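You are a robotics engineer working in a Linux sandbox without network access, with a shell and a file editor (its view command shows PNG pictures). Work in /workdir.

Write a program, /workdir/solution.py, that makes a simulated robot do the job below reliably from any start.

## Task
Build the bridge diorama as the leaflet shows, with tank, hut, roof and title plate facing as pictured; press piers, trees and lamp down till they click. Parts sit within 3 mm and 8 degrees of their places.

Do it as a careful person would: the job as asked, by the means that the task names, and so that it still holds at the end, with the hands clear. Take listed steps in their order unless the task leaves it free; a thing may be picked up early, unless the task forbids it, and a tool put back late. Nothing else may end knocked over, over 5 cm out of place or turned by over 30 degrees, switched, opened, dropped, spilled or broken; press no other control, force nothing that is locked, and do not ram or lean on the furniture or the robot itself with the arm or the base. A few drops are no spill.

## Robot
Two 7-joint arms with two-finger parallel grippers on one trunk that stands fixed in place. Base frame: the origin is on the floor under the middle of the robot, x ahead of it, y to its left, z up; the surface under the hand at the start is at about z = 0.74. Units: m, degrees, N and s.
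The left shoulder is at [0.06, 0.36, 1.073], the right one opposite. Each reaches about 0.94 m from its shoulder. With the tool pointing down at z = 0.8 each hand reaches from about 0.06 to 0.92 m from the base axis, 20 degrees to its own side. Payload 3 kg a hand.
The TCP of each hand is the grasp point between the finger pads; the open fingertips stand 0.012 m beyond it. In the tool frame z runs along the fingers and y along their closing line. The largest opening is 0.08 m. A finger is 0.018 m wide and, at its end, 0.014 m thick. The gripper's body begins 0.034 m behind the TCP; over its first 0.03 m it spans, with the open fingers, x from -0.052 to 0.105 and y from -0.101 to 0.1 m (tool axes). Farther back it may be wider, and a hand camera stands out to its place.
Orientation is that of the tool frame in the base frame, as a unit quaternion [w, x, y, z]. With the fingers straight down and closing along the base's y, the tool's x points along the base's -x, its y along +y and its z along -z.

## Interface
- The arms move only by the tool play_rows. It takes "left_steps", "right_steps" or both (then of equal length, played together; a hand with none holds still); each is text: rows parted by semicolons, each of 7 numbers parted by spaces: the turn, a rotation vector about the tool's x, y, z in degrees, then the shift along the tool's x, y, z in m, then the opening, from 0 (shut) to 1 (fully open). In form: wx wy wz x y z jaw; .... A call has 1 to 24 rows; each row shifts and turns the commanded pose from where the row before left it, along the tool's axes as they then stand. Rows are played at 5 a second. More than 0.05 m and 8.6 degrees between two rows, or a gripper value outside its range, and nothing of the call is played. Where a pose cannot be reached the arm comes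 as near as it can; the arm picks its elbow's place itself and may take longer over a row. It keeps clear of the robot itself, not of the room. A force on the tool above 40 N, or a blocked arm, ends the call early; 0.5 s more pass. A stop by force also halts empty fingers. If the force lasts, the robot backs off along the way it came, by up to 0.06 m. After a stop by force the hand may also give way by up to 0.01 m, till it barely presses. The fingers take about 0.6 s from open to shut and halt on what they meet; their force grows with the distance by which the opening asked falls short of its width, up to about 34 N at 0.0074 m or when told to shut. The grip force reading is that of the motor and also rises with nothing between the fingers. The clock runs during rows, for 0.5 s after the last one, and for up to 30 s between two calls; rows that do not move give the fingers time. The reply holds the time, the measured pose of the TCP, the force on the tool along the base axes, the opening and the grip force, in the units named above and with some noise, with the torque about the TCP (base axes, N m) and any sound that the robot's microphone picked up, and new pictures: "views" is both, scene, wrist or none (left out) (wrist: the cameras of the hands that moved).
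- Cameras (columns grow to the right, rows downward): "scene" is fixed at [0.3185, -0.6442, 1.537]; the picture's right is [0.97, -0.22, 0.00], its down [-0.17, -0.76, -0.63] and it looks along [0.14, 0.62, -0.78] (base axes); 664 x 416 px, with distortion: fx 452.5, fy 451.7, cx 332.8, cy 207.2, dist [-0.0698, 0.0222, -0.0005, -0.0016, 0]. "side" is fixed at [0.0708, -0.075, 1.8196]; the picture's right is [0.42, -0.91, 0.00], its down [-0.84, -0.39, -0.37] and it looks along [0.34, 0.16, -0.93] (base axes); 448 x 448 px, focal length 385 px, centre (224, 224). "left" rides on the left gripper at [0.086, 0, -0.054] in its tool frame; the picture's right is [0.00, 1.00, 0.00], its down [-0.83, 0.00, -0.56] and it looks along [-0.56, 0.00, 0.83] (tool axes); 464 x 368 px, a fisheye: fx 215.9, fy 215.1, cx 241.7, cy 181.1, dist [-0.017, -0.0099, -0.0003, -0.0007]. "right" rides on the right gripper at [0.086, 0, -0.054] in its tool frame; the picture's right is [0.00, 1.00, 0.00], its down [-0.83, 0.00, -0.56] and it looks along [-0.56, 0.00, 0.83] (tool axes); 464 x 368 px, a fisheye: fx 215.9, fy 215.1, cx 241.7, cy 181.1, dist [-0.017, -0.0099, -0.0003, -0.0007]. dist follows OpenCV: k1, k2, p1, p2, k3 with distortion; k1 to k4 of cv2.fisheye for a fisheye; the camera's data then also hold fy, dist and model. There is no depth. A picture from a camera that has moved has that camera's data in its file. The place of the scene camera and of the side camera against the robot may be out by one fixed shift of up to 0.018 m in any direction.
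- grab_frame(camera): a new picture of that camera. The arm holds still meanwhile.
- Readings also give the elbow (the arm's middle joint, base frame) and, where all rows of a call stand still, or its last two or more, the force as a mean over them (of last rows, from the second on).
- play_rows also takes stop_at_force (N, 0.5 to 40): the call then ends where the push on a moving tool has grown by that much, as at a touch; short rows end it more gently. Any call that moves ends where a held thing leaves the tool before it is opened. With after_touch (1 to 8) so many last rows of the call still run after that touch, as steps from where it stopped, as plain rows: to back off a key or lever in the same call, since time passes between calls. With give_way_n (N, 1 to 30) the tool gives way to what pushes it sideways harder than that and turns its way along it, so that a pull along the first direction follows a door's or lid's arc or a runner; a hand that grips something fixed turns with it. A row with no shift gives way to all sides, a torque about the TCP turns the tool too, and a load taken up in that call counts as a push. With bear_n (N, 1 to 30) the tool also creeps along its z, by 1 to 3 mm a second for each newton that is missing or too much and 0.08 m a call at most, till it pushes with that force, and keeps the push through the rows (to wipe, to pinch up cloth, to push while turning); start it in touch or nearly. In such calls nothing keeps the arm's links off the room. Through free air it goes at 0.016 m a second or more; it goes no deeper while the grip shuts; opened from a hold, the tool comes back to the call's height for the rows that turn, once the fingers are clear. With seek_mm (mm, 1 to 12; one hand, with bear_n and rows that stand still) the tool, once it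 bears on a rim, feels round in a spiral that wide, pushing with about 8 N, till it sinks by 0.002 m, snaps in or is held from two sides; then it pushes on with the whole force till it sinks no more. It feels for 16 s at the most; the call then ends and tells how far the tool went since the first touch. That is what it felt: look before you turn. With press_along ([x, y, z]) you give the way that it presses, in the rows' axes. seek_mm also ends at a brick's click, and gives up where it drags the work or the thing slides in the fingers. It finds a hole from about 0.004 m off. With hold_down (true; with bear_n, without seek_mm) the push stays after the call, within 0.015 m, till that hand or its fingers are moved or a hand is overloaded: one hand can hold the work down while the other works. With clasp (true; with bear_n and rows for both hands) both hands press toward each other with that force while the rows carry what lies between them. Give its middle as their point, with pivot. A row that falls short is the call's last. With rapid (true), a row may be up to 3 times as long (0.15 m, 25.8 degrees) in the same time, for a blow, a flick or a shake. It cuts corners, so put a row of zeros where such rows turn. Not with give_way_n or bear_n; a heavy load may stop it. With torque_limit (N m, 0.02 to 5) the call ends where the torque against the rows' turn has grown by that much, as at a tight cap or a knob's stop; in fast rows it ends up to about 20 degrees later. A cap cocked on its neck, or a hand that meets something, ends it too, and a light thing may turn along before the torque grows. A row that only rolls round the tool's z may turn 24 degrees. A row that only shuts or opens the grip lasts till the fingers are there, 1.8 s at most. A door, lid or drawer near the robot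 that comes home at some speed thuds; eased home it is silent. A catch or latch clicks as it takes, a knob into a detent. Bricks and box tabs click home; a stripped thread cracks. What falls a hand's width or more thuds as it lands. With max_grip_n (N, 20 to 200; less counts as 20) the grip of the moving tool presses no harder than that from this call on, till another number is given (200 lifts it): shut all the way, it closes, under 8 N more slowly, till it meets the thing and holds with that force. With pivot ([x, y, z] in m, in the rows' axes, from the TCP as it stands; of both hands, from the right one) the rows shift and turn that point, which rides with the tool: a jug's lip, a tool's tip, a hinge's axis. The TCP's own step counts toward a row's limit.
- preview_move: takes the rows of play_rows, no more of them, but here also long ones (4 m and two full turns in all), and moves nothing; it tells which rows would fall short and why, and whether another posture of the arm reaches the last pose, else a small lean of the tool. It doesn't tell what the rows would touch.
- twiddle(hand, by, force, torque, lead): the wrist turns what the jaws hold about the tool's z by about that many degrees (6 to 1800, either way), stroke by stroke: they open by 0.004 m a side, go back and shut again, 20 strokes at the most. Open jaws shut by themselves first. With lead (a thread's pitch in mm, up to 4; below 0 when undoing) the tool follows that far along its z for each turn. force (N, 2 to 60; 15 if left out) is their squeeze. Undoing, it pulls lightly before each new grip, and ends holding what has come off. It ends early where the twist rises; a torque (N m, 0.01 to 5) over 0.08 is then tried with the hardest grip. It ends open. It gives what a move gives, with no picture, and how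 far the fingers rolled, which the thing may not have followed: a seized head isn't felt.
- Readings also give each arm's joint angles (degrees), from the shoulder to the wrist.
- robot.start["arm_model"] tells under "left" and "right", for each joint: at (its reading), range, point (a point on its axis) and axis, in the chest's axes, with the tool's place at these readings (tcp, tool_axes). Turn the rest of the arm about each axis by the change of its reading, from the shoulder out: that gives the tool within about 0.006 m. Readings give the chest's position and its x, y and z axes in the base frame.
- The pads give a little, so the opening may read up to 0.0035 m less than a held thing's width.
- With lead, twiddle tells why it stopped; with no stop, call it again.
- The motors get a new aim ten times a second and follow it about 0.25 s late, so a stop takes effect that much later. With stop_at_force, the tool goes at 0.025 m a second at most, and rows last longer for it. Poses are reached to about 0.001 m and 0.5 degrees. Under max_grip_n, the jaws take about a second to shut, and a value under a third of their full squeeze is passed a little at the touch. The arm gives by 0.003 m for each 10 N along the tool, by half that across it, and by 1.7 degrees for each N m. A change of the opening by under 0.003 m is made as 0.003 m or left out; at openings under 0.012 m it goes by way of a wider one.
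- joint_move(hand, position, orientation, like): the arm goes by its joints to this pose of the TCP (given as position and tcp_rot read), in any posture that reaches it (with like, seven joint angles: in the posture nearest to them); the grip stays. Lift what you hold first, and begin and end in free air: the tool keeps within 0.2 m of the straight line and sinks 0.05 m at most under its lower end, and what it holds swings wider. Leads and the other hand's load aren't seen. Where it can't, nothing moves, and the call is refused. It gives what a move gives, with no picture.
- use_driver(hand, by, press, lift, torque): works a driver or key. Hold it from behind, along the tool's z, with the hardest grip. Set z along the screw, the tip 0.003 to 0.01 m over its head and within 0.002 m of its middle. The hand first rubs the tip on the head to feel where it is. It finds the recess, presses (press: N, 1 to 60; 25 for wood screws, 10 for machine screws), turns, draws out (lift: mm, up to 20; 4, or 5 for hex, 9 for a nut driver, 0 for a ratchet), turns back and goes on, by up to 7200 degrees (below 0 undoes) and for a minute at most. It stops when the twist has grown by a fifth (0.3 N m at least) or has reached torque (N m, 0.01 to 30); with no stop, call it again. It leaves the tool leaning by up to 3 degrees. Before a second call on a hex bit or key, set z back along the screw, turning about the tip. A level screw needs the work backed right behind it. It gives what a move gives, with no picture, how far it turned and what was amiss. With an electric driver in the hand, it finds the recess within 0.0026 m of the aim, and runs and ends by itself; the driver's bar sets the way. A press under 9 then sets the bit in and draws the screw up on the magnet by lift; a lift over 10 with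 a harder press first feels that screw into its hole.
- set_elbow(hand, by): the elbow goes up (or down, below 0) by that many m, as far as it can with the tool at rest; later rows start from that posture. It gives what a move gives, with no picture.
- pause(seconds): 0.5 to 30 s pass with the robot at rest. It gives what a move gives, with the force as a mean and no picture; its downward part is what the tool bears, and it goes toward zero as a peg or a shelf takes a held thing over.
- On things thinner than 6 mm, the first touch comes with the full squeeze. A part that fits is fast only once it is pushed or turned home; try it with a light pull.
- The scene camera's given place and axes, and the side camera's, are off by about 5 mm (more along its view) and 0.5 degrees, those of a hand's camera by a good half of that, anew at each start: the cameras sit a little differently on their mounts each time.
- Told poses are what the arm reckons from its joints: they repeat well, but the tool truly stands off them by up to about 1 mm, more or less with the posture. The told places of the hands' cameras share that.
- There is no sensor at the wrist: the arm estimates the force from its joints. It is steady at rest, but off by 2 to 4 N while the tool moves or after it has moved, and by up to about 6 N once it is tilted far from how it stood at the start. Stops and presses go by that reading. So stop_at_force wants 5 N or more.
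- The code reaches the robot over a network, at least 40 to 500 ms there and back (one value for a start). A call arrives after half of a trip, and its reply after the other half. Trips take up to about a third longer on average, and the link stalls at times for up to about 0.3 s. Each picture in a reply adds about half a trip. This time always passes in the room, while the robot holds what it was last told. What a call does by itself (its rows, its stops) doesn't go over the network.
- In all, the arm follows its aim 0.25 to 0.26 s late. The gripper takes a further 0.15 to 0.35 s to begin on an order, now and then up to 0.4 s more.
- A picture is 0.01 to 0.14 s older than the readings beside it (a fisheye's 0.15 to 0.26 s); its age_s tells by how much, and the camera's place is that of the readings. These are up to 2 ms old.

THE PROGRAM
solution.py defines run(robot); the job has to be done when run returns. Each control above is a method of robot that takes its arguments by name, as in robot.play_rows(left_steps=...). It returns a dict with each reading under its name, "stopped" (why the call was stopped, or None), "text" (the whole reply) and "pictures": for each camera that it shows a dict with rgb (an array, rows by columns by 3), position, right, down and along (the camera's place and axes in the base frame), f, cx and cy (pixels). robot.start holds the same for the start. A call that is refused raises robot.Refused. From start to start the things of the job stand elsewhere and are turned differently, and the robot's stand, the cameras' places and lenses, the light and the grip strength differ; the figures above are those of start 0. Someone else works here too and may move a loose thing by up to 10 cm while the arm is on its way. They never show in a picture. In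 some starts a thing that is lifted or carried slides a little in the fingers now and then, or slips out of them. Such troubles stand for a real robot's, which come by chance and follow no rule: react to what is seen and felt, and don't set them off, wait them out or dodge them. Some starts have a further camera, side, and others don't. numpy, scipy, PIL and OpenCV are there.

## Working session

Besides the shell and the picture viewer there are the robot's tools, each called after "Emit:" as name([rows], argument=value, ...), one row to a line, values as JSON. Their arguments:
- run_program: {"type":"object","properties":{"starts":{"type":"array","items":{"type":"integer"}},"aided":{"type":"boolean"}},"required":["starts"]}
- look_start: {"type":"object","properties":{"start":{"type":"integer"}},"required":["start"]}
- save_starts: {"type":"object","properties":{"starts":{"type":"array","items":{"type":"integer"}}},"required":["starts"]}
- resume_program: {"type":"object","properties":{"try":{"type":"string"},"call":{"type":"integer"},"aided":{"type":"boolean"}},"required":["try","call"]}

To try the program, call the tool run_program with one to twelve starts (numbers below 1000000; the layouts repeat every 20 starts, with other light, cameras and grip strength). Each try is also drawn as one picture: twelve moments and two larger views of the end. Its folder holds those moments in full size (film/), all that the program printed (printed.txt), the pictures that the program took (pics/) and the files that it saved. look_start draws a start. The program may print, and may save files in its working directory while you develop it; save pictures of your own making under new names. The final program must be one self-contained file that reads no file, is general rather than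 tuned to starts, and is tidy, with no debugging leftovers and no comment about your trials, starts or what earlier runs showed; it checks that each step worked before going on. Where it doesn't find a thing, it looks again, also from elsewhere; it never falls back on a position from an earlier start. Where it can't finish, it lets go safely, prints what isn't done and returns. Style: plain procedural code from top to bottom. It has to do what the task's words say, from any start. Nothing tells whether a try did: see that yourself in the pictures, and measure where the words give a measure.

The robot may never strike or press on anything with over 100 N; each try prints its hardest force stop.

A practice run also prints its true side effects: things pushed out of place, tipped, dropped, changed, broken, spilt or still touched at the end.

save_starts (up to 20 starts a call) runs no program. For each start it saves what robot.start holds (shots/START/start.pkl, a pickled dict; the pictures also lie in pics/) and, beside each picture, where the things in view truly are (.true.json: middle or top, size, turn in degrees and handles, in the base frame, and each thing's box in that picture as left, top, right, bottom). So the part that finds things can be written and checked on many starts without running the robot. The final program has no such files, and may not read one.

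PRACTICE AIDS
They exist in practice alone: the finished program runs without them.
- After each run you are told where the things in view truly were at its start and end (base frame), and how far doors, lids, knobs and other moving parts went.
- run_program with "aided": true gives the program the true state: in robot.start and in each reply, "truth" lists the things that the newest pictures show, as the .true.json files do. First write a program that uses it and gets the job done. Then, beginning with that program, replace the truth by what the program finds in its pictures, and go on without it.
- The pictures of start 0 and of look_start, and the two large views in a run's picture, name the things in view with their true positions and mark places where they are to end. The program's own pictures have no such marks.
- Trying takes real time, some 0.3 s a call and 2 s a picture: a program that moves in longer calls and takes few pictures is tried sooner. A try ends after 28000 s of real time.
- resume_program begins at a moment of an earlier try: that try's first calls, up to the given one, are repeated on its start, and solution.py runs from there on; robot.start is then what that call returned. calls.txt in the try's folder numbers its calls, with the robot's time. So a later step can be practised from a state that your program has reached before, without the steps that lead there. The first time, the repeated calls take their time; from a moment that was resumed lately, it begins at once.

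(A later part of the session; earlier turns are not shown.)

```bash
cd /workdir && cat src/34*
```

```text
# ---------------------------------------------------------------- finding things

FLAT_BONUS = 0.05
# Heights (mm) of what a part can lie flat on: the table, the water, the rims in it, the banks.
LEVELS = (0, 12.7, 18.7, 42)


def level_grid(x0, x1, y0, y1, cell, height=TABLE):
    x, y = np.mgrid[x0:x1:cell, y0:y1:cell]
    return np.stack([x, y, np.full_like(x, height)], -1)


def square_grid(centre, half, cell):
    half = math.ceil(half / cell) * cell
    return level_grid(centre[0] - half, centre[0] + half + cell / 2, centre[1] - half,
                      centre[1] + half + cell / 2, cell, centre[2])


def covered(view, things, grid, only=None):
    """The cells of a level grid that things cover in a view; with only, their solids of these materials."""
    mask, eye = np.zeros(grid.shape[:2], np.uint8), camera(view)[:3, 3]
    cell = grid[1, 0, 0] - grid[0, 0, 0]
    for thing in things:
        for (material, _), corners in zip(SOLIDS[thing.kind], SHAPES[thing.kind].solids):
            if only is None or material.split()[0] in only:
                cells = (on_level(view, apply(thing.pose, corners) - eye, grid[0, 0, 2]) - grid[0, 0]) / cell
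                cv2.fillConvexPoly(mask, cv2.convexHull((16 * cells[:, 1::-1]).astype(np.int32)), 1, shift=4)
    return mask


def grown(mask, cells):
    return cv2.dilate(mask, cv2.getStructuringElement(cv2.MORPH_ELLIPSE, (2 * cells + 1,) * 2))


def evidence(view, materials, grid, known):
    """How much a grid's cells look like any of the materials, and which are seen past the known things."""
    pixels = project(view, grid)
    seen = usable(view, pixels) & (grown(covered(view, known + fingers(view), grid), 1) == 0)
    tone = tones(view, sample(view.rgb, pixels))
    like = np.max([likeness(tone, MATERIALS.index(name)) for name in materials], axis=0)
    if "table" not in materials:
        like = like * (1 - likeness(tone, 0))
    return (like * seen).astype(np.float32), seen


def overview(views, materials, grid, known):
    """The evidence of several views together; near views count most."""
    total, weights = 0, 1e-3
    for view in views:
        like, seen = evidence(view, materials, grid, known)
        weight = seen * np.linalg.norm(grid - camera(view)[:3, 3], axis=2) ** -4
        total, weights = total + like * weight, weights + weight
    return (total / weights).astype(np.float32), weights > 1e-2


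def balance_white(views):
    """Takes the table's colour in each camera as its white."""
    for hand in HANDS:
        grid = level_grid(0.42, 0.7, -0.55, 0.55, 0.01)
        pixels = [(view, project(view, grid)) for view in views if view.hand == hand]
        colours = np.concatenate([sample(view.rgb, at)[usable(view, at)] for view, at in pixels])
        arms[hand].white = np.median(colours[colours.sum(1) > np.median(colours.sum(1))], axis=0)
        for spread in (0.03, 0.015, 0.01):
            warmth, greenness, brightness = tones(pixels[0][0], colours)
            arms[hand].white = colours[(np.hypot(warmth, greenness) < spread) & (brightness > -0.45)].mean(0)


def measure_table(views):
    """Finds the table's front and back edges and its left end; walls stand behind and to the left."""
    grid = level_grid(0.1, 1.3, -0.75, 1.1, 0.005)
    bare = overview(views, ["table"], grid, [])[0]
    patches = ndimage.label(ndimage.binary_opening(bare > 0.6, iterations=3))[0]
    top = patches == np.bincount(patches[patches > 0]).argmax()
    world.front, world.back = grid[top.sum(1) > 15, 0, 0][[0, -1]]
    world.right, world.left = grid[0, top.sum(0) > 15, 1][[0, -1]]


def resting(kind, attitude, x, y):
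    """The pose of a thing that lies on the table in this attitude, with its middle over x, y."""
    shape = SHAPES[kind]
    middle = apply(attitude, shape.middle)
    return frame((x - middle[0], y - middle[1], TABLE - apply(attitude, shape.vertices)[:, 2].min())) @ attitude


def settled(kind, pose):
    """The pose in which a part would lie still on a level surface, righted from this one."""
    shape = SHAPES[kind]
    up = max((pose[:3, :3] @ rest[2, :3] for rest in stable_attitudes(shape)), key=lambda axis: axis[2])
    righting = Rotation.align_vectors((0, 0, 1), up)[0].as_matrix()
    x, y, z = apply(pose, shape.middle)
    flat = resting(kind, frame(axes=righting @ pose[:3, :3]), x, y)
    return min((shift(z=level) @ flat for level in LEVELS), key=lambda lying: abs(apply(lying, shape.middle)[2] - z))


def middle_of(thing):
    return apply(thing.pose, SHAPES[thing.kind].middle)


def variants(kind, pose):
    """The poses that are the same as this one for a part of this kind."""
    count = SYMMETRY.get(kind, 1)
    return [pose @ turn("z", 360 * i / count) for i in range(count)]


def nearest_variant(kind, pose, like):
    """The pose that is the same as this one for a part of this kind and most like another."""
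    change, count = inv(pose) @ like, SYMMETRY.get(kind, 1)
    angle = math.degrees(math.atan2(change[1, 0] - change[0, 1], change[0, 0] + change[1, 1]))
    return pose @ turn("z", angle if count > 2 else round(angle * count / 360) * 360 / count)


def both_ways(pose):
    return [pose, pose @ turn("z", 180)]


def mismatch(kind, pose, like):
    """By how many mm or degrees two poses of a part differ."""
    return max(apart(nearest_variant(kind, pose, like), like))


def clearest(views, point, known, count=3):
    """The nearest views that show a point."""
    def shows(view):
        pixel = project(view, np.array([point]))
        return (usable(view, pixel)[0] and trace(view, pixel, known + fingers(view))[0][0]
                > np.linalg.norm(point - camera(view)[:3, 3]) - 0.02)
    return sorted(filter(shows, views), key=lambda view: np.linalg.norm(camera(view)[:3, 3] - point))[:count]


def match_outline(kind, rests, views, centre, reach, known):
    """Scores and poses at which a kind's outline matches the pictures near a point, best first."""
    radius, materials = SHAPES[kind].radius, LOOKS[kind].split()
    cell, half = max(1.5 * MM, radius / 45), 1.25 * radius + 10 * MM
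    patch, whole = square_grid(centre, half, cell), square_grid(centre, half + reach, cell)
    pictures = [evidence(view, materials, whole, known)[0] for view in views]
    found = []
    for rest in rests:
        scan = []
        for yaw in range(0, 360, 6 if radius > 0.06 else 10):
            thing, total = Record(kind=kind, pose=resting(kind, turn("z", yaw) @ rest, *centre[:2])), 0
            for view, picture in zip(views, pictures):
                inside = covered(view, [thing], patch, materials)
                ring = grown(inside, 4) - grown(inside, 1)
                stencil = inside / (inside.sum() + 1) - ring / (ring.sum() + 1)
                total = total + cv2.matchTemplate(picture, stencil.astype(np.float32), cv2.TM_CCORR) / len(views)
            step = whole[np.unravel_index(total.argmax(), total.shape)] - patch[0, 0]
            scan.append((total.max(), frame(step) @ thing.pose))
        scores = np.array([score for score, _ in scan])
        found += [scan[i] for i in np.flatnonzero(scores == ndimage.maximum_filter1d(scores, 7, mode="wrap"))[:6]]
    return sorted(found, key=lambda entry: -entry[0])


def agreement(thing, views):
    """How well the pixels on and round a thing show the materials that they should, from 0 to 1."""
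    shape = SHAPES[thing.kind]
    points = apply(thing.pose, shape.skin[::len(shape.skin) // 700 + 1])
    likes, materials = [], []
    for view in views:
        pixels = project(view, points) + np.random.default_rng(0).normal(0, 3, (len(points), 2))
        _, material, _, index = trace(view, pixels, scene_for(view, thing))
        like = likeness(tones(view, sample(view.rgb, pixels[None])[0]), material)
        own = usable(view, pixels) & (index <= 0)
        likes, materials = np.r_[likes, like[own]], np.r_[materials, material[own]]
    weights = (np.bincount(materials.astype(int), minlength=1) + 10.0)[materials.astype(int)] ** -0.7
    return (likes * weights).sum() / max(weights.sum(), 2)


def rank(thing, poses, views, *freedom):
    """Quality and pose of each guess at a thing's pose after fitting it to the views, best first."""
    ranked = []
    for pose in poses:
        guess = Record(name=thing.name, kind=thing.kind, pose=pose)
        ranked.append((math.sqrt(refine(guess, views, *freedom) * agreement(guess, views)), guess.pose))
    return sorted(ranked, key=lambda entry: -entry[0])


def rank_fallen(thing, poses, views):
    """Like rank, for a part that may lie in any way; to lie flat is likelier, and to lean on nothing is not."""
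    loose = rank(thing, poses, views, FALLEN)
    flat = rank(thing, [settled(thing.kind, pose) for _, pose in loose[:5]], views)
    ranked = [(quality + FLAT_BONUS, pose) for quality, pose in flat]
    ranked += [(quality - 2 * FLAT_BONUS * (room_round(thing, pose) > 8 * MM), pose) for quality, pose in loose]
    return sorted(ranked, key=lambda entry: -entry[0])


def nudged(pose):
    """A pose and its near neighbours, so that a fit does not stay caught on the wrong edges."""
    return [pose] + [frame(axis * (1, 1, 0) * step * MM) @ pose for axis in pose[:3, :3].T if abs(axis[2]) < 0.6
                     for step in (-5, -2.5, 2.5, 5)]


def others(thing):
    return [other_thing for other_thing in world.things if other_thing.name != thing.name and not other_thing.lost]


def likely_places(thing, views, around=None, reach=0.15):
    """The middles of patches in a thing's colours that no other known thing accounts for, best first."""
    kind, known = thing.kind, others(thing)
    size, cell = min(SHAPES[kind].radius, 0.1), 3 * MM
    grid = level_grid(world.front, world.back, world.right, world.left, cell, TABLE + min(size / 3, 0.03))
    like = overview(views, ["paper"] if kind == "leaflet" else LOOKS[kind].split(), grid, known)[0]
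    bare, seen = overview(views, ["table"], grid, known)
    crowd = cv2.GaussianBlur(seen * (1 - bare), (0, 0), size / cell) * (kind not in FIXTURES)
    blobs, places = cv2.GaussianBlur(like, (0, 0), size / cell / 3) / (crowd + 0.05), []
    centre, reach = ((0, 0, 0), WORKSPACE) if around is None else (around, reach)
    blobs[np.linalg.norm((grid - centre)[..., :2], axis=2) > reach] = 0
    while len(places) < 10 and blobs.max() > 0.4:
        places.append(grid[np.unravel_index(blobs.argmax(), blobs.shape)])
        blobs[np.linalg.norm(grid - places[-1], axis=2) < size] = 0
    return places


def search(thing, views, *where):
    """The ranked guesses at the pose of a thing that rests on the table in one of its usual ways."""
    kind, known, matches = thing.kind, others(thing), []
    for centre in likely_places(thing, views, *where):
        near = clearest(views, centre, known)
        if near:
            leeway = 0.15 if kind == "leaflet" else 0.7 * min(SHAPES[kind].radius, 0.1)
            for _ in range(1 + (kind in FIXTURES)):
                found = match_outline(kind, USUAL_RESTS.get(kind, [UPRIGHT]), near, centre, leeway, known)
                centre = np.r_[middle_of(Record(kind=kind, pose=found[0][1]))[:2], centre[2]]
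                leeway = 0.03
            matches.append((found, near))
    best = max([found[0][0] for found, _ in matches], default=0)
    ranked = [entry for found, near in matches for entry in
              rank(thing, [pose for score, pose in found if score > max(0.7 * best, 0.2)], near)]
    return sorted(ranked, key=lambda entry: -entry[0])


def occupancy(thing, views, voxels):
    """How much the views speak for (1) or against (-1) a thing filling each voxel."""
    total, count = 0, 0
    for view in views:
        pixels = np.mgrid[:view.rgb.shape[1]:1.5, :view.rgb.shape[0]:1.5].T
        reach, material = (found.reshape(pixels.shape[:2]) for found in
                           trace(view, pixels.reshape(-1, 2), others(thing) + fingers(view))[:2])
        tone = tones(view, sample(view.rgb, pixels))
        like = np.max([likeness(tone, MATERIALS.index(name)) for name in LOOKS[thing.kind].split()], axis=0)
        expected = np.max([likeness(tone, np.roll(material, step, (0, 1))) for step in product((-1, 0, 1), repeat=2)], 0)
        at = project(view, voxels.reshape(len(voxels), -1, 3))
        seen = usable(view, at) & (np.linalg.norm(voxels - camera(view)[:3, 3], axis=3).reshape(at.shape[:2])
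                                   < sample(reach.astype(np.float32), at / 1.5) + 2 * MM)
        total, count = total + seen * sample((like - expected).astype(np.float32), at / 1.5), count + seen
    return np.where(count > 0, total / (count + 1), -0.3).reshape(voxels.shape[:3])


def search_fallen(thing, views, around):
    """The ranked guesses at the pose of a thing that may lie in any way, on the table or on other things."""
    shape, cell, rng = SHAPES[thing.kind], 3 * MM, np.random.default_rng(0)
    voxels = square_grid(np.r_[around[:2], TABLE], 0.17, cell)[:, :, None] + np.outer(np.arange(-2, 36), (0, 0, cell))
    field = occupancy(thing, views, voxels)
    chance = ndimage.gaussian_filter(np.maximum(field - 0.2, 0), shape.radius / cell / 4).ravel() ** 3 + 1e-30
    places = voxels.reshape(-1, 3)[rng.choice(len(chance), 1200, p=chance / chance.sum())]
    turns, skin = Rotation.random(1200, rng).as_matrix(), shape.skin[::len(shape.skin) // 120 + 1] - shape.middle

    def fill(places, turns):
        points = (skin @ turns.swapaxes(1, 2) + places[:, None] - voxels[0, 0, 0]) / cell
        return ndimage.map_coordinates(field, np.moveaxis(points, 2, 0), order=1, cval=-0.5).mean(1)

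    scores = fill(places, turns)
    for spread in np.geomspace(0.4, 0.03, 120):
        moved = places + rng.normal(0, spread * 0.015, places.shape)
        turned = Rotation.from_rotvec(rng.normal(0, spread * rng.random((len(places), 1)), places.shape)).as_matrix() @ turns
        tried = fill(moved, turned)
        better = tried > scores
        places[better], turns[better], scores[better] = moved[better], turned[better], tried[better]
    poses = []
    for i in np.argsort(-scores)[:400]:
        pose = frame(places[i], turns[i]) @ frame(-shape.middle)
        if len(poses) < 24 and scores[i] > 0.6 * scores.max() and all(mismatch(thing.kind, pose, kept) > 25 for kept in poses):
            poses.append(pose)
    return rank_fallen(thing, poses, views)


def in_sight(thing, view):
    """The share of a thing that a view would show."""
    skin = SHAPES[thing.kind].skin
    pixels = project(view, apply(thing.pose, skin[::len(skin) // 80 + 1]))
    return np.mean(usable(view, pixels) & (trace(view, pixels, scene_for(view, thing))[3] <= 0))


def marks_shown(thing, view):
    """How much a view speaks for or against a thing's strokes being where its pose puts them."""
    *edges, strokes = MARKS[thing.kind]
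    along = np.arange(min(strokes) - 1, max(strokes) + 1, 0.5)
    points = apply(thing.pose, np.array([[(x, *across) for x in along] for across in np.linspace(*edges, 7)]) * MM)
    pixels = project(view, points)
    reach, _, normal, _ = trace(view, pixels[3], scene_for(view, thing))
    toward_eye = camera(view)[:3, 3] - points[3]
    seen = (usable(view, pixels[3]) & (reach > np.linalg.norm(toward_eye, axis=1) - 0.5 * MM)
            & ((normal * unit(toward_eye)).sum(1) > 0.35))
    if seen.mean() < 0.5:
        return 0
    darkness = -np.log(sample(view.rgb, pixels).sum(2) + 5).mean(0)
    pattern = np.exp(-(along[:, None] - strokes) ** 2).sum(1)
    darkness, pattern = (unit(seen * (ndimage.gaussian_filter1d(line, 1.5) - ndimage.gaussian_filter1d(line, 5)) + 1e-9)
                         for line in (darkness, pattern))
    return (max(np.roll(pattern, step) @ darkness for step in range(-4, 5)) - 0.45) * seen.mean()


def lookalikes(thing, views):
    """A thing in each of the poses that could be taken for its present one, fitted to the views."""
    shape, guesses = SHAPES[thing.kind], []
    changes = [UPRIGHT] + LOOKALIKES.get(thing.kind, [])
    for tumble, change in product([UPRIGHT] + TUMBLES.get(thing.kind, []) * thing.tumbled, changes):
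        pose = thing.pose @ frame(shape.middle) @ tumble @ frame(-shape.middle) @ change
        guess = Record(name=thing.name, kind=thing.kind, pose=pose, quality=0)
        if thing.tumbled:
            guess.quality, guess.pose = rank_fallen(thing, [pose], views)[0]
        elif len(changes) == 2:
            lowest, low = (apply(T, shape.vertices)[:, 2].min() for T in (thing.pose, pose))
            guess.pose = frame((0, 0, lowest - low)) @ pose
            refine(guess, views)
        guesses.append(guess)
    return guesses


def settle_facing(thing, views):
    """Gives a thing that of its look-alike poses which the pixels favour; tells whether they do so clearly."""
    guesses = lookalikes(thing, views)
    scores = np.array([1000.0 * guess.quality for guess in guesses])
    for view in views:
        corners = np.concatenate([project(view, apply(guess.pose, SHAPES[thing.kind].vertices)) for guess in guesses])
        (left, top), (right, bottom) = corners.min(0), corners.max(0)
        pixels = np.mgrid[left:right:1.5, top:bottom:1.5].reshape(2, -1).T
        tone = tones(view, sample(view.rgb, pixels[None])[0])
        scores += [likeness(tone, trace(view, pixels, scene_for(view, guess))[1]) @ usable(view, pixels)
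                   + (300 * marks_shown(guess, view) if thing.kind in MARKS else 0) for guess in guesses]
    thing.pose = guesses[scores.argmax()].pose
    return all(mismatch(thing.kind, guess.pose, thing.pose) < 20
               for guess, score in zip(guesses, scores) if score > scores.max() - 35)


def map_clutter(views):
    """Points on whatever else stands on the table, carved out of the space through which bare table shows."""
    cell, layers = 0.01, 15
    grid = level_grid(world.front + 0.02, world.back + 0.05, -0.8, world.left - 0.02, cell)
    carved, strange = np.zeros((*grid.shape[:2], layers), bool), np.zeros(grid.shape[:2])
    for view in views:
        bare, seen = evidence(view, ["table"], grid, world.things)
        strange += seen * (1 - 2 * bare)
        patches = ndimage.label(ndimage.binary_opening(bare > 0.6, np.ones((3, 3))))[0]
        bare = ((patches > 0) & (np.bincount(patches.ravel())[patches] > 60)).astype(np.float32)
        eye = camera(view)[:3, 3]
        for layer in range(layers):
            beyond = on_level(view, grid + (0, 0, layer * cell) - eye) - grid[0, 0]
            carved[..., layer] |= sample(bare, beyond[..., 1::-1] / cell) > 0.6
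    footprint = ndimage.binary_opening((strange > 1.2) & ~carved[..., 0], np.ones((2, 2)))
    footprint = footprint | ndimage.binary_closing(footprint, iterations=3)
    solid = ndimage.binary_dilation(footprint[..., None] & (np.cumsum(carved, axis=2) == 0))
    world.clutter = np.argwhere(solid & ~ndimage.binary_erosion(solid)) * cell + grid[0, 0]
```

```bash
cd /workdir && cat src/40* src/45*
```

```text
# ---------------------------------------------------------------- arm kinematics and clearance

POSTURE_WEIGHTS = np.array([0.3, 0.1, 1.0, 0.0, 0.5, 0.0, 0.0])
STRETCHED_ELBOW = math.radians(30)
PARKED = np.array([-0.3, -0.55, 0, 2.3, 0, 1.0, 0])
HAND_BALLS = np.array([(0, 0, -260, 60), (0, 0, -200, 60), (0, 0, -140, 60), (0, 0, -78, 56),
                       (0, 68, -72, 48), (0, -68, -72, 48), (0, -70, -140, 35),
                       (93, 0, -66, 24)]) * MM


def forward(hand, q):
    """Tool poses, joint places and joint axes for a batch of postures."""
    arm = arms[hand]
    R, t = np.tile(np.eye(3), (len(q), 1, 1)), np.zeros((len(q), 3))
    joints, axes = np.zeros((2, len(q), 7, 3))
    for i in range(7):
        joints[:, i], axes[:, i] = R @ arm.points[i] + t, R @ arm.axes[i]
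        K = np.cross(np.eye(3), arm.axes[i])
        angle = (q[:, i] - arm.zero[i])[:, None, None]
        R = R @ (np.eye(3) + np.sin(angle) * K + (1 - np.cos(angle)) * (K @ K))
        t = joints[:, i] - R @ arm.points[i]
    T = np.tile(np.eye(4), (len(q), 1, 1))
    T[:, :3, :3], T[:, :3, 3] = R, t
    return T @ arm.tool, joints, axes


def strain(hand, q):
    """How awkward postures are, and the slope of that."""
    low, high = arms[hand].limits
    near = np.maximum(0, q - high + 0.4) - np.maximum(0, low + 0.4 - q)
    return (POSTURE_WEIGHTS * q * q + 12 * near * near).sum(-1), 2 * POSTURE_WEIGHTS * q + 24 * near


def inverse(hand, targets, q, rounds=25, ease=0.0):
    """Postures near q that reach the targets, and their strain (infinite where none does)."""
    low, high = arms[hand].limits
    for k in range(rounds):
        T, joints, axes = forward(hand, q)
        error = np.c_[targets[:, :3, 3] - T[:, :3, 3], 0.3 * rotvec(targets[:, :3, :3] @ T[:, :3, :3].swapaxes(1, 2))]
        Jt = np.concatenate([np.cross(axes, T[:, None, :3, 3] - joints), 0.3 * axes], 2)
        J = Jt.swapaxes(1, 2)
        relief = np.clip(-ease * strain(hand, q)[1], -0.1, 0.1)[..., None] * (k < rounds - 6)
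        step = relief + Jt @ np.linalg.solve(J @ Jt + 2e-4 * np.eye(6), error[..., None] - J @ relief)
        q = q + step[..., 0] * 0.4 / np.maximum(0.4, np.abs(step).max(1))
        if ease and k < rounds / 3:
            middle = (low[6] + high[6]) / 2
            q[:, 6] = middle + (q[:, 6] - middle + math.pi) % (2 * math.pi) - math.pi
            q[:, :6] = np.clip(q[:, :6], low[:6] + 0.06, high[:6] - 0.06)
        else:
            q = np.clip(q, low + 0.06, high - 0.06)
    return q, np.where(np.linalg.norm(error, axis=1) < MM, strain(hand, q)[0], np.inf)


def postures(hand, targets):
    """The easiest posture for each target pose, and its strain."""
    targets = np.repeat(np.array(targets), 3, axis=0)
    offset = targets[:, :3, 3] - arms[hand].points[0]
    seeds = np.tile([[0, 0.3, 0, 2.2, roll, 0.7, 0] for roll in (-1, 0, 1)], (len(targets) // 3, 1))
    seeds[:, 0] = -SIDE[hand] * np.arctan2(offset[:, 1], offset[:, 0])
    q, cost = inverse(hand, targets, seeds, rounds=50, ease=0.08)
    best = cost.reshape(-1, 3).argmin(1) + np.arange(0, len(cost), 3)
    return q[best], cost[best]


def arm_balls(hand, q):
    """Centres and radii of balls: four up to the elbow, eight down to the flange, then on hand and load."""
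    T, joints, axes = forward(hand, q)
    shoulder, bend, elbow, wrist = joints[:, [0, 2, 3, 4]].transpose(1, 0, 2)
    links = [shoulder - (0, 0, 0.27), shoulder - (0, 0, 0.14), shoulder, (shoulder + bend) / 2, elbow,
             (2 * elbow + wrist) / 3, (elbow + 2 * wrist) / 3, wrist + 0.05 * axes[:, 5],
             wrist - 0.05 * axes[:, 5]]
    riders = np.r_[HAND_BALLS, [(0, side * (arms[hand].jaw * 0.04 + 0.011), -0.006, 0.024) for side in BOTH]]
    load = arms[hand].load
    if load:
        skin = SHAPES[load.kind].skin
        riders = np.r_[riders, [(*point, 0.006) for point in apply(inv(load.held), skin[::len(skin) // 40])]]
    riding = riders[:, :3] @ T[:, :3, :3].swapaxes(1, 2) + T[:, None, :3, 3]
    return (np.concatenate([np.stack(links, 1), riding], 1),
            np.r_[0.11, 0.1, 0.11, 0.09, 0.11, 0.1, 0.1, 0.075, 0.075, riders[:, 3]])


def other(hand):
    return HANDS[hand == "left"]


def obstacles(without=None):
    """Points on all that stands on the table."""
    return np.concatenate([world.clutter] + [apply(thing.pose, SHAPES[thing.kind].skin) for thing in
                                             world.things if thing.name != getattr(without, "name", None) and not thing.hand])


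def arm_clearance(hand, q, tree, in_transit=False, beside=PARKED):
    """Least room round an arm per posture, the other arm standing beside it; in transit also round the hand."""
    centres, radii = arm_balls(hand, q)
    own = np.linalg.norm(centres[:, 9:17, None] - centres[:, None, :4], axis=3) - radii[9:17, None] - radii[:4]
    span = slice(4, None if in_transit else 12)
    room = np.minimum(tree.query(centres[:, span], distance_upper_bound=0.2)[0], centres[:, span, 2] - TABLE)
    walls = (np.array([world.back, world.left]) + 0.01 - centres[:, span, :2]).min(2)
    room = np.minimum(room, walls) - radii[span]
    if in_transit and arms[hand].load:
        room = np.c_[room, centres[:, -1, :2] - (world.front, world.right)]
    theirs, their_radii = arm_balls(other(hand), np.atleast_2d(beside))
    between = np.linalg.norm(centres[:, 4:, None] - theirs[:, None], axis=3) - radii[4:, None] - their_radii
    return np.minimum.reduce([room.min(1), between.min((1, 2)) - 0.01, own.min((1, 2)) + 0.02])


# ---------------------------------------------------------------- moving

def tool_pose(hand):
    w, x, y, z = world.reading[hand + "_tcp_rot"]
    return frame(world.reading[hand + "_position"], Rotation.from_quat([x, y, z, w]).as_matrix())


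def take_reading(reply):
    world.reading = reply
    for hand in HANDS:
        arms[hand].q = np.radians(reply[hand + "_joint angles"])


def take_reply(hand, reply):
    """Notes what a move has reported; returns why the arm stopped early, if it did."""
    take_reading(reply)
    world.heard += str(reply.get("heard", ""))
    if reply["stopped"]:
        arms[hand].aim = tool_pose(hand)
        if arms[hand].load and "left the tool" in reply["stopped"]:
            raise Trouble(f"the {arms[hand].load.kind} has slipped out of the fingers")
    return reply["stopped"]


def play(hand, rows, **options):
    """Plays rows and follows the commanded pose; returns why the arm stopped early, if it did."""
    arm = arms[hand]
    for i in range(0, len(rows), 24):
        text = ";".join(" ".join(f"{v:.6f}" for v in (*np.degrees(row[3:]), *row[:3], arm.jaw))
                        for row in rows[i:i + 24])
        if take_reply(hand, world.robot.play_rows(**{hand + "_steps": text}, **options)):
            return world.reading["stopped"]
        for row in rows[i:i + 24]:
            arm.aim = arm.aim @ twist(row)
    return None


def glide(hand, *targets, step=0.03, rest=1, **options):
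    """Moves the tool along straight lines through the targets."""
    rows, at = [], arms[hand].aim
    for target in targets:
        way, spin = target[:3, 3] - at[:3, 3], rotvec(inv(at) @ target)
        count = int(max(np.linalg.norm(way) / step, np.linalg.norm(spin) / 0.13)) + 1
        for _ in range(count):
            rows.append(np.r_[at[:3, :3].T @ way, spin] / count)
            at = at @ twist(rows[-1])
    return play(hand, rows + [np.zeros(6)] * rest, **options)


def set_jaws(hand, millimetres):
    arms[hand].jaw = min(1.0, millimetres / 80)
    play(hand, [np.zeros(6)])


def swing(hand, q, target):
    """One move by the joints; a move that the robot refuses is made in two halves or, if short, straight."""
    arm = arms[hand]
    x, y, z, w = Rotation.from_matrix(target[:3, :3]).as_quat().tolist()
    try:
        reply = world.robot.joint_move(hand=hand, position=target[:3, 3].tolist(),
                                       orientation=[w, x, y, z], like=np.degrees(q).tolist())
        arm.aim = target
        stopped = take_reply(hand, reply)
    except world.robot.Refused:
        if np.abs(q - arm.q).max() > 0.4:
            half = (q + arm.q) / 2
            swing(hand, half, forward(hand, half[None])[0][0])
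            return swing(hand, q, target)
        stopped = glide(hand, target)
    if stopped or apart(tool_pose(hand), target)[0] > 5:
        arm.aim = tool_pose(hand)
        raise Trouble(f"the {hand} arm was stopped on its way")


def route(hand, goal, beside=PARKED):
    """Postures that lead the arm to the goal posture with room to spare, or None."""
    start, tree = arms[hand].q, cKDTree(obstacles())
    low, high = arms[hand].limits

    def raised(q, height):
        lifted, cost = inverse(hand, shift(0, 0, height) @ forward(hand, q[None])[0], q[None])
        leaned = q - np.array([0, 1, 0, 0.3, 0, -0.7, 0]) * height / 450
        return lifted[0] if np.isfinite(cost[0]) else np.clip(leaned, low + 0.06, high - 0.06)

    def free(i, j):
        count = int(np.abs(stops[j] - stops[i]).max() / 0.06) + 3
        growth = np.linspace(0, 0.004 * count, count)
        wanted = np.minimum(0.03, np.minimum(room[i] + growth, room[j] + growth[::-1])) - 0.003
        return (arm_clearance(hand, np.linspace(stops[i], stops[j], count), tree, True, beside) > wanted).all()

    stops = np.array([start, goal])
    room = np.minimum(0.03, arm_clearance(hand, stops, tree, True, beside))
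    room -= 0.3 * np.abs(room) + 0.002
    if free(0, 1):
        return [goal]
    stops = np.array([start, goal] + [raised(q, height) for height in (50, 110, 200, 320)
                                      for q in (start, goal, (start + goal) / 2)])
    stops = np.r_[stops, np.clip(stops[8:] + np.random.default_rng(0).normal(0, 0.4, (6, 6, 7)),
                                 low + 0.1, high - 0.1).reshape(-1, 7)]
    room = np.r_[room, [0.03] * (len(stops) - 2)]
    legs = 0.6 + np.linalg.norm((stops[:, None] - stops) * (1, 1, 1, 1, 0.6, 0.6, 0.3), axis=2)
    cramped = 2 + np.flatnonzero(arm_clearance(hand, stops[2:], tree, True, beside) < 0.03)
    legs[cramped] = legs[:, cramped] = legs[0, 1] = legs[1, 0] = np.inf
    proven = set()
    while True:
        lengths, toward_goal = dijkstra(legs, indices=1, return_predecessors=True)
        if np.isinf(lengths[0]):
            return None
        way = [0]
        while way[-1] != 1:
            way.append(toward_goal[way[-1]])
        for i, j in zip(way, way[1:]):
            if (i, j) not in proven and not free(i, j):
                legs[i, j] = legs[j, i] = np.inf
                break
            proven.add((i, j))
        else:
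            return list(stops[way[1:]])


def follow_route(hand, q, target):
    way = route(hand, q, arms[other(hand)].q)
    if way is None:
        raise Trouble(f"the {hand} arm has no free way")
    for via in way[:-1]:
        swing(hand, via, forward(hand, via[None])[0][0])
    swing(hand, q, target)


def park(hand):
    """Folds an arm up on its own side, out of the other's way."""
    if not arms[hand].parked:
        q = np.r_[PARKED[:6], arms[hand].q[6].clip(-2.5, 1.0)]
        follow_route(hand, q, forward(hand, q[None])[0][0])
        arms[hand].parked = True


def travel(hand, q, target):
    """Takes the tool to a pose in free air, in the posture q."""
    park(other(hand))
    arms[hand].parked = False
    follow_route(hand, q, target)


def set_up(robot):
    start = robot.start
    world.robot, world.heard, world.things = robot, "", []
    world.doubt, world.dice = 0, np.random.default_rng(0)
    for hand in HANDS:
        model, chest = start["arm_model"][hand], np.array(start["chest position"])
        axes = Rotation.from_matrix(np.array(model["tool_axes"]).T).as_matrix()
        arms[hand] = Record(zero=np.radians(model["at"]), limits=np.radians(model["range"]).T,
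                            points=model["point"] + chest, axes=unit(model["axis"]),
                            tool=frame(model["tcp"] + chest, axes), jaw=1.0, load=None, parked=False)
        arms[hand].limits[0, 3] = STRETCHED_ELBOW
    take_reading(start)
    for hand in HANDS:
        arm, picture = arms[hand], start["pictures"][hand]
        arm.aim = tool_pose(hand)
        arm.mount = arm.told_mount = inv(arm.aim) @ told_camera(picture)

# ---------------------------------------------------------------- looking

SWEEP_HEIGHT = 1.06
SWEEP = [(0.42, 0.42, 30), (0.7, 0.42, 10), (0.7, 0.1, 10), (0.42, 0.1, 30)]
# Bearing, slants and distance of the views by which the cameras are calibrated.
BASE_VIEWS = [(60, (15, 26, 35), 0.25), (120, (35, 45), 0.17), (160, (15, 26, 35), 0.25),
              (200, (35, 45), 0.15), (240, (15, 26, 35), 0.25), (300, (26, 40), 0.2)]
SEEN_FROM_AFAR = 0.34
SEEN_FROM_NEAR = 0.38


def snapshot(hand):
    play(hand, [np.zeros(6)])
    view = make_view(hand, world.robot.grab_frame(camera=hand)["pictures"][hand])
    load = arms[hand].load
    if load:
        load.pose = view.tool @ inv(load.held)
    return view


def look_from(hands, poses):
    """A picture from the easiest of these tool poses, or None if none can be reached."""
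    tree, choices = cKDTree(obstacles()), []
    for hand in hands if poses else []:
        q, cost = postures(hand, poses)
        cost = cost + 0.5 * np.abs(q - arms[hand].q).max(1) + 1.5 * arms[hand].parked
        free = np.isfinite(cost) & (arm_clearance(hand, q, tree, True) > 0.015)
        choices += [(cost[i], hand, q[i], poses[i]) for i in np.flatnonzero(free)]
    for _, hand, q, pose in sorted(choices, key=lambda choice: choice[0])[:4]:
        if route(hand, q):
            travel(hand, q, pose)
            return snapshot(hand)
    return None


def look_at(point, bearings, slants, distance, hands=HANDS):
    """A picture of a point from one of these bearings and slants, past the leaflet."""
    poses = []
    for bearing, slant, tilt in product(bearings, slants, (26, 40)):
        axes = turn("z", bearing + 180) @ turn("y", tilt - slant) @ DOWN
        toward_eye = apply(turn("z", bearing) @ turn("y", slant), (0, 0, 1))
        line = apply(inv(world.leaflet.pose), point + np.outer(np.linspace(0, distance, 12), toward_eye))
        if outside(SHAPES["leaflet"], line).min() > 0.01:
            poses.append(frame(point + distance * toward_eye - apply(axes, arms["left"].mount[:3, 3])) @ axes)
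    return look_from(hands, poses)


def sweep(offset=0):
    """Pictures of the whole table from above, by both hands."""
    views = [look_from([hand], [frame((x - offset, (y + offset) * SIDE[hand], SWEEP_HEIGHT + extra))
                                @ turn("y", pitch) @ DOWN for extra in (0, 0.05)])
             for hand in HANDS for x, y, pitch in SWEEP]
    return [view for view in views if view]


def find(kind, views, *where):
    """Adds a thing of this kind to the known ones if the views show one that is not known yet."""
    thing = Record(kind=kind, name=len(world.things), hand=None, seat=None, lost=False, examined=False,
                   misses=0, handled=False, clicked=False, tumbled=False, sure=False)
    ranked = search(thing, views, *where)
    if ranked and ranked[0][0] > SEEN_FROM_AFAR:
        thing.pose = ranked[0][1]
        world.things.append(thing)
        return thing
    return None


def survey():
    """Finds the table, the base, the leaflet and the parts, and calibrates the cameras on the base."""
    world.back, world.left, world.base, world.leaflet = 1.3, 0.64, None, None
    world.clutter = level_grid(0.55, 1.3, -0.8, 0.8, 0.02, SWEEP_HEIGHT - 0.055).reshape(-1, 3)
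    for hand in HANDS:
        glide(hand, frame((0, 0, max(0, SWEEP_HEIGHT - arms[hand].aim[2, 3]))) @ arms[hand].aim)
    views, offsets = [], [0, -0.1, 0.08]
    while offsets and not world.leaflet:
        views += sweep(offsets.pop(0))
        balance_white(views)
        measure_table(views)
        world.base = world.base or find("base", views)
        world.leaflet = world.base and find("leaflet", views, middle_of(world.base), 0.55)
    if not world.leaflet:
        raise Trouble("the base and its leaflet are not to be seen")
    map_clutter(views)
    near = [look_at(middle_of(world.base), (bearing - 20, bearing, bearing + 20), slants, distance, [hand])
            for hand, (bearing, slants, distance) in product(HANDS[::-1], BASE_VIEWS)]
    near = [view for view in near if view]
    views += near
    calibrate(world.base, views)
    world.base.pose = rank(world.base, both_ways(world.base.pose), near)[0][1]
    calibrate(world.base, views)
    missing = sorted((kind for kind, *_ in STEPS), key=list(LOOKS).index)
    while True:
        missing = [kind for kind in missing if not find(kind, views)]
        if not missing or not offsets:
            break
        views += sweep(offsets.pop(0))
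    map_clutter(views)


def follow_base(views):
    """Fits the base afresh, as the arm sees it from here; what sits on it goes along."""
    base, before = world.base, world.base.pose
    if refine(base, views) < 0.2:
        ranked = search(base, views, middle_of(base))
        found = ranked[0][1] if ranked and ranked[0][0] > SEEN_FROM_AFAR else before
        base.pose = min(both_ways(found), key=lambda pose: apart(pose, before)[1])
    for part in world.things:
        if part.seat is not None:
            part.pose = base.pose @ part.seat
    if np.max(apart(before, base.pose)) > 8:
        raise Trouble("the base has been moved")


def spot_again(part, views):
    """Finds a part at its last place or, unless that was examined, near by; tells whether the views show it."""
    quality, pose = rank(part, nudged(part.pose), views)[0]
    skin = SHAPES[part.kind].skin
    last_place = cKDTree(apply(pose, skin))
    for rival_quality, rival in [] if part.examined else search(part, views, middle_of(part), 0.16)[:3]:
        overlaps = last_place.query(apply(rival, skin))[0].min() < 3 * MM
        if mismatch(part.kind, rival, pose) > 5 and (overlaps or quality < SEEN_FROM_NEAR + 0.1):
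            rival_quality, rival = rank(part, nudged(rival), views)[0]
            if rival_quality > quality + 0.04 * (mismatch(part.kind, rival, part.pose) > 10):
                quality, pose = rival_quality, rival
    if quality > SEEN_FROM_NEAR:
        part.sure = part.sure and mismatch(part.kind, pose, part.pose) < 10
        part.pose = pose
    return quality > SEEN_FROM_NEAR


def check_neighbours(part, view):
    """Follows the loose parts near by that are no longer where they were."""
    for thing in world.things:
        if (thing is not part and thing.kind not in FIXTURES and thing.seat is None and not thing.lost
                and np.linalg.norm(middle_of(thing) - view.tool[:3, 3]) < 0.22
                and in_sight(thing, view) > 0.8 and agreement(thing, [view]) < 0.4):
            spot_again(thing, [view])


def look_round(point, views, slants, distance):
    """Adds a picture of a point from a side that the views have not had yet."""
    taken = [unit((camera(view)[:3, 3] - point)[:2]) for view in views]
    bearings = [bearing for bearing in range(0, 360, 20)
                if all(side @ turn("z", bearing)[:2, 0] < 0.5 for side in taken)]
    view = look_at(point, bearings, slants, distance)
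    views += [view] if view else []
    return view


def all_round(point, views, count, distance):
    """The views, filled up to a number with pictures of a point from other sides."""
    while len(views) < count and look_round(point, views, (30, 42), distance):
        pass
    return views


def make_sure(part, views):
    """Adds views of a part from more sides until it is clear which way it faces."""
    near = views[:1]
    while not part.sure and not settle_facing(part, views) and len(near) < 4:
        if not look_round(middle_of(part), near, (50, 60), 0.16):
            break
        views.append(near[-1])
    part.sure = True


def examine(part, point):
    """Looks at a place from several sides; tells whether the part lies there, in whatever way."""
    views = all_round(np.r_[point[:2], TABLE + 0.01], [], 4, 0.24)
    if len(views) < 2:
        return False
    found = [(quality + FLAT_BONUS, pose) for quality, pose in search(part, views, point, 0.2)[:1]]
    found += search_fallen(part, views, point)
    quality, pose = max(found, key=lambda entry: entry[0], default=(0, None))
    if quality > SEEN_FROM_NEAR:
        part.pose, part.lost, part.examined = pose, False, True
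        part.sure, part.tumbled = False, part.kind in TUMBLES
        make_sure(part, views)
    return quality > SEEN_FROM_NEAR


def hunt(part):
    """Looks for a part that is not where it was: there, on the base, then over the whole table."""
    if not (examine(part, middle_of(part)) or examine(part, middle_of(world.base))
            or any(examine(part, place) for place in likely_places(part, sweep())[:4])):
        raise Trouble(f"a {part.kind} is not to be seen")


def look_over():
    """Pictures of the diorama from all sides."""
    views = all_round(middle_of(world.base), [], 4, 0.24)
    follow_base(views)
    return views


def clearly_turned(part, views):
    """Whether the views show a part clearly facing another way than it should."""
    guess = Record(**vars(part))
    return settle_facing(guess, views) and mismatch(part.kind, guess.pose, part.pose) > 45


def sits_right(part, views):
    """Measures whether a part is at its seat; if not, it counts as lost."""
    as_seated = rank(part, [part.pose], views, IN_SEAT)[0][0]
    quality, pose = rank(part, nudged(part.pose), views, ANY_WAY)[0]
    middle = frame(SHAPES[part.kind].middle)
    distance, angle = apart(part.pose @ middle, pose @ middle)
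    elsewhere = quality > as_seated + 0.04 and (distance > 2.3 or angle > 6)
    if as_seated < 0.3 or elsewhere or clearly_turned(part, views):
        part.pose, part.seat, part.lost = pose, None, True
    return not part.lost


def is_seated(part, hand, doubtful):
    """Checks a part that a hand has just left: by one picture, and in doubt from more sides."""
    views = [snapshot(hand)]
    follow_base(views)
    quality, pose = rank(part, nudged(part.pose), views)[0]
    if (not doubtful and quality > SEEN_FROM_NEAR and mismatch(part.kind, pose, part.pose) < 1.5
            and not clearly_turned(part, views)):
        return True
    follow_base(all_round(middle_of(part), views, 3, 0.18))
    return sits_right(part, views)
```

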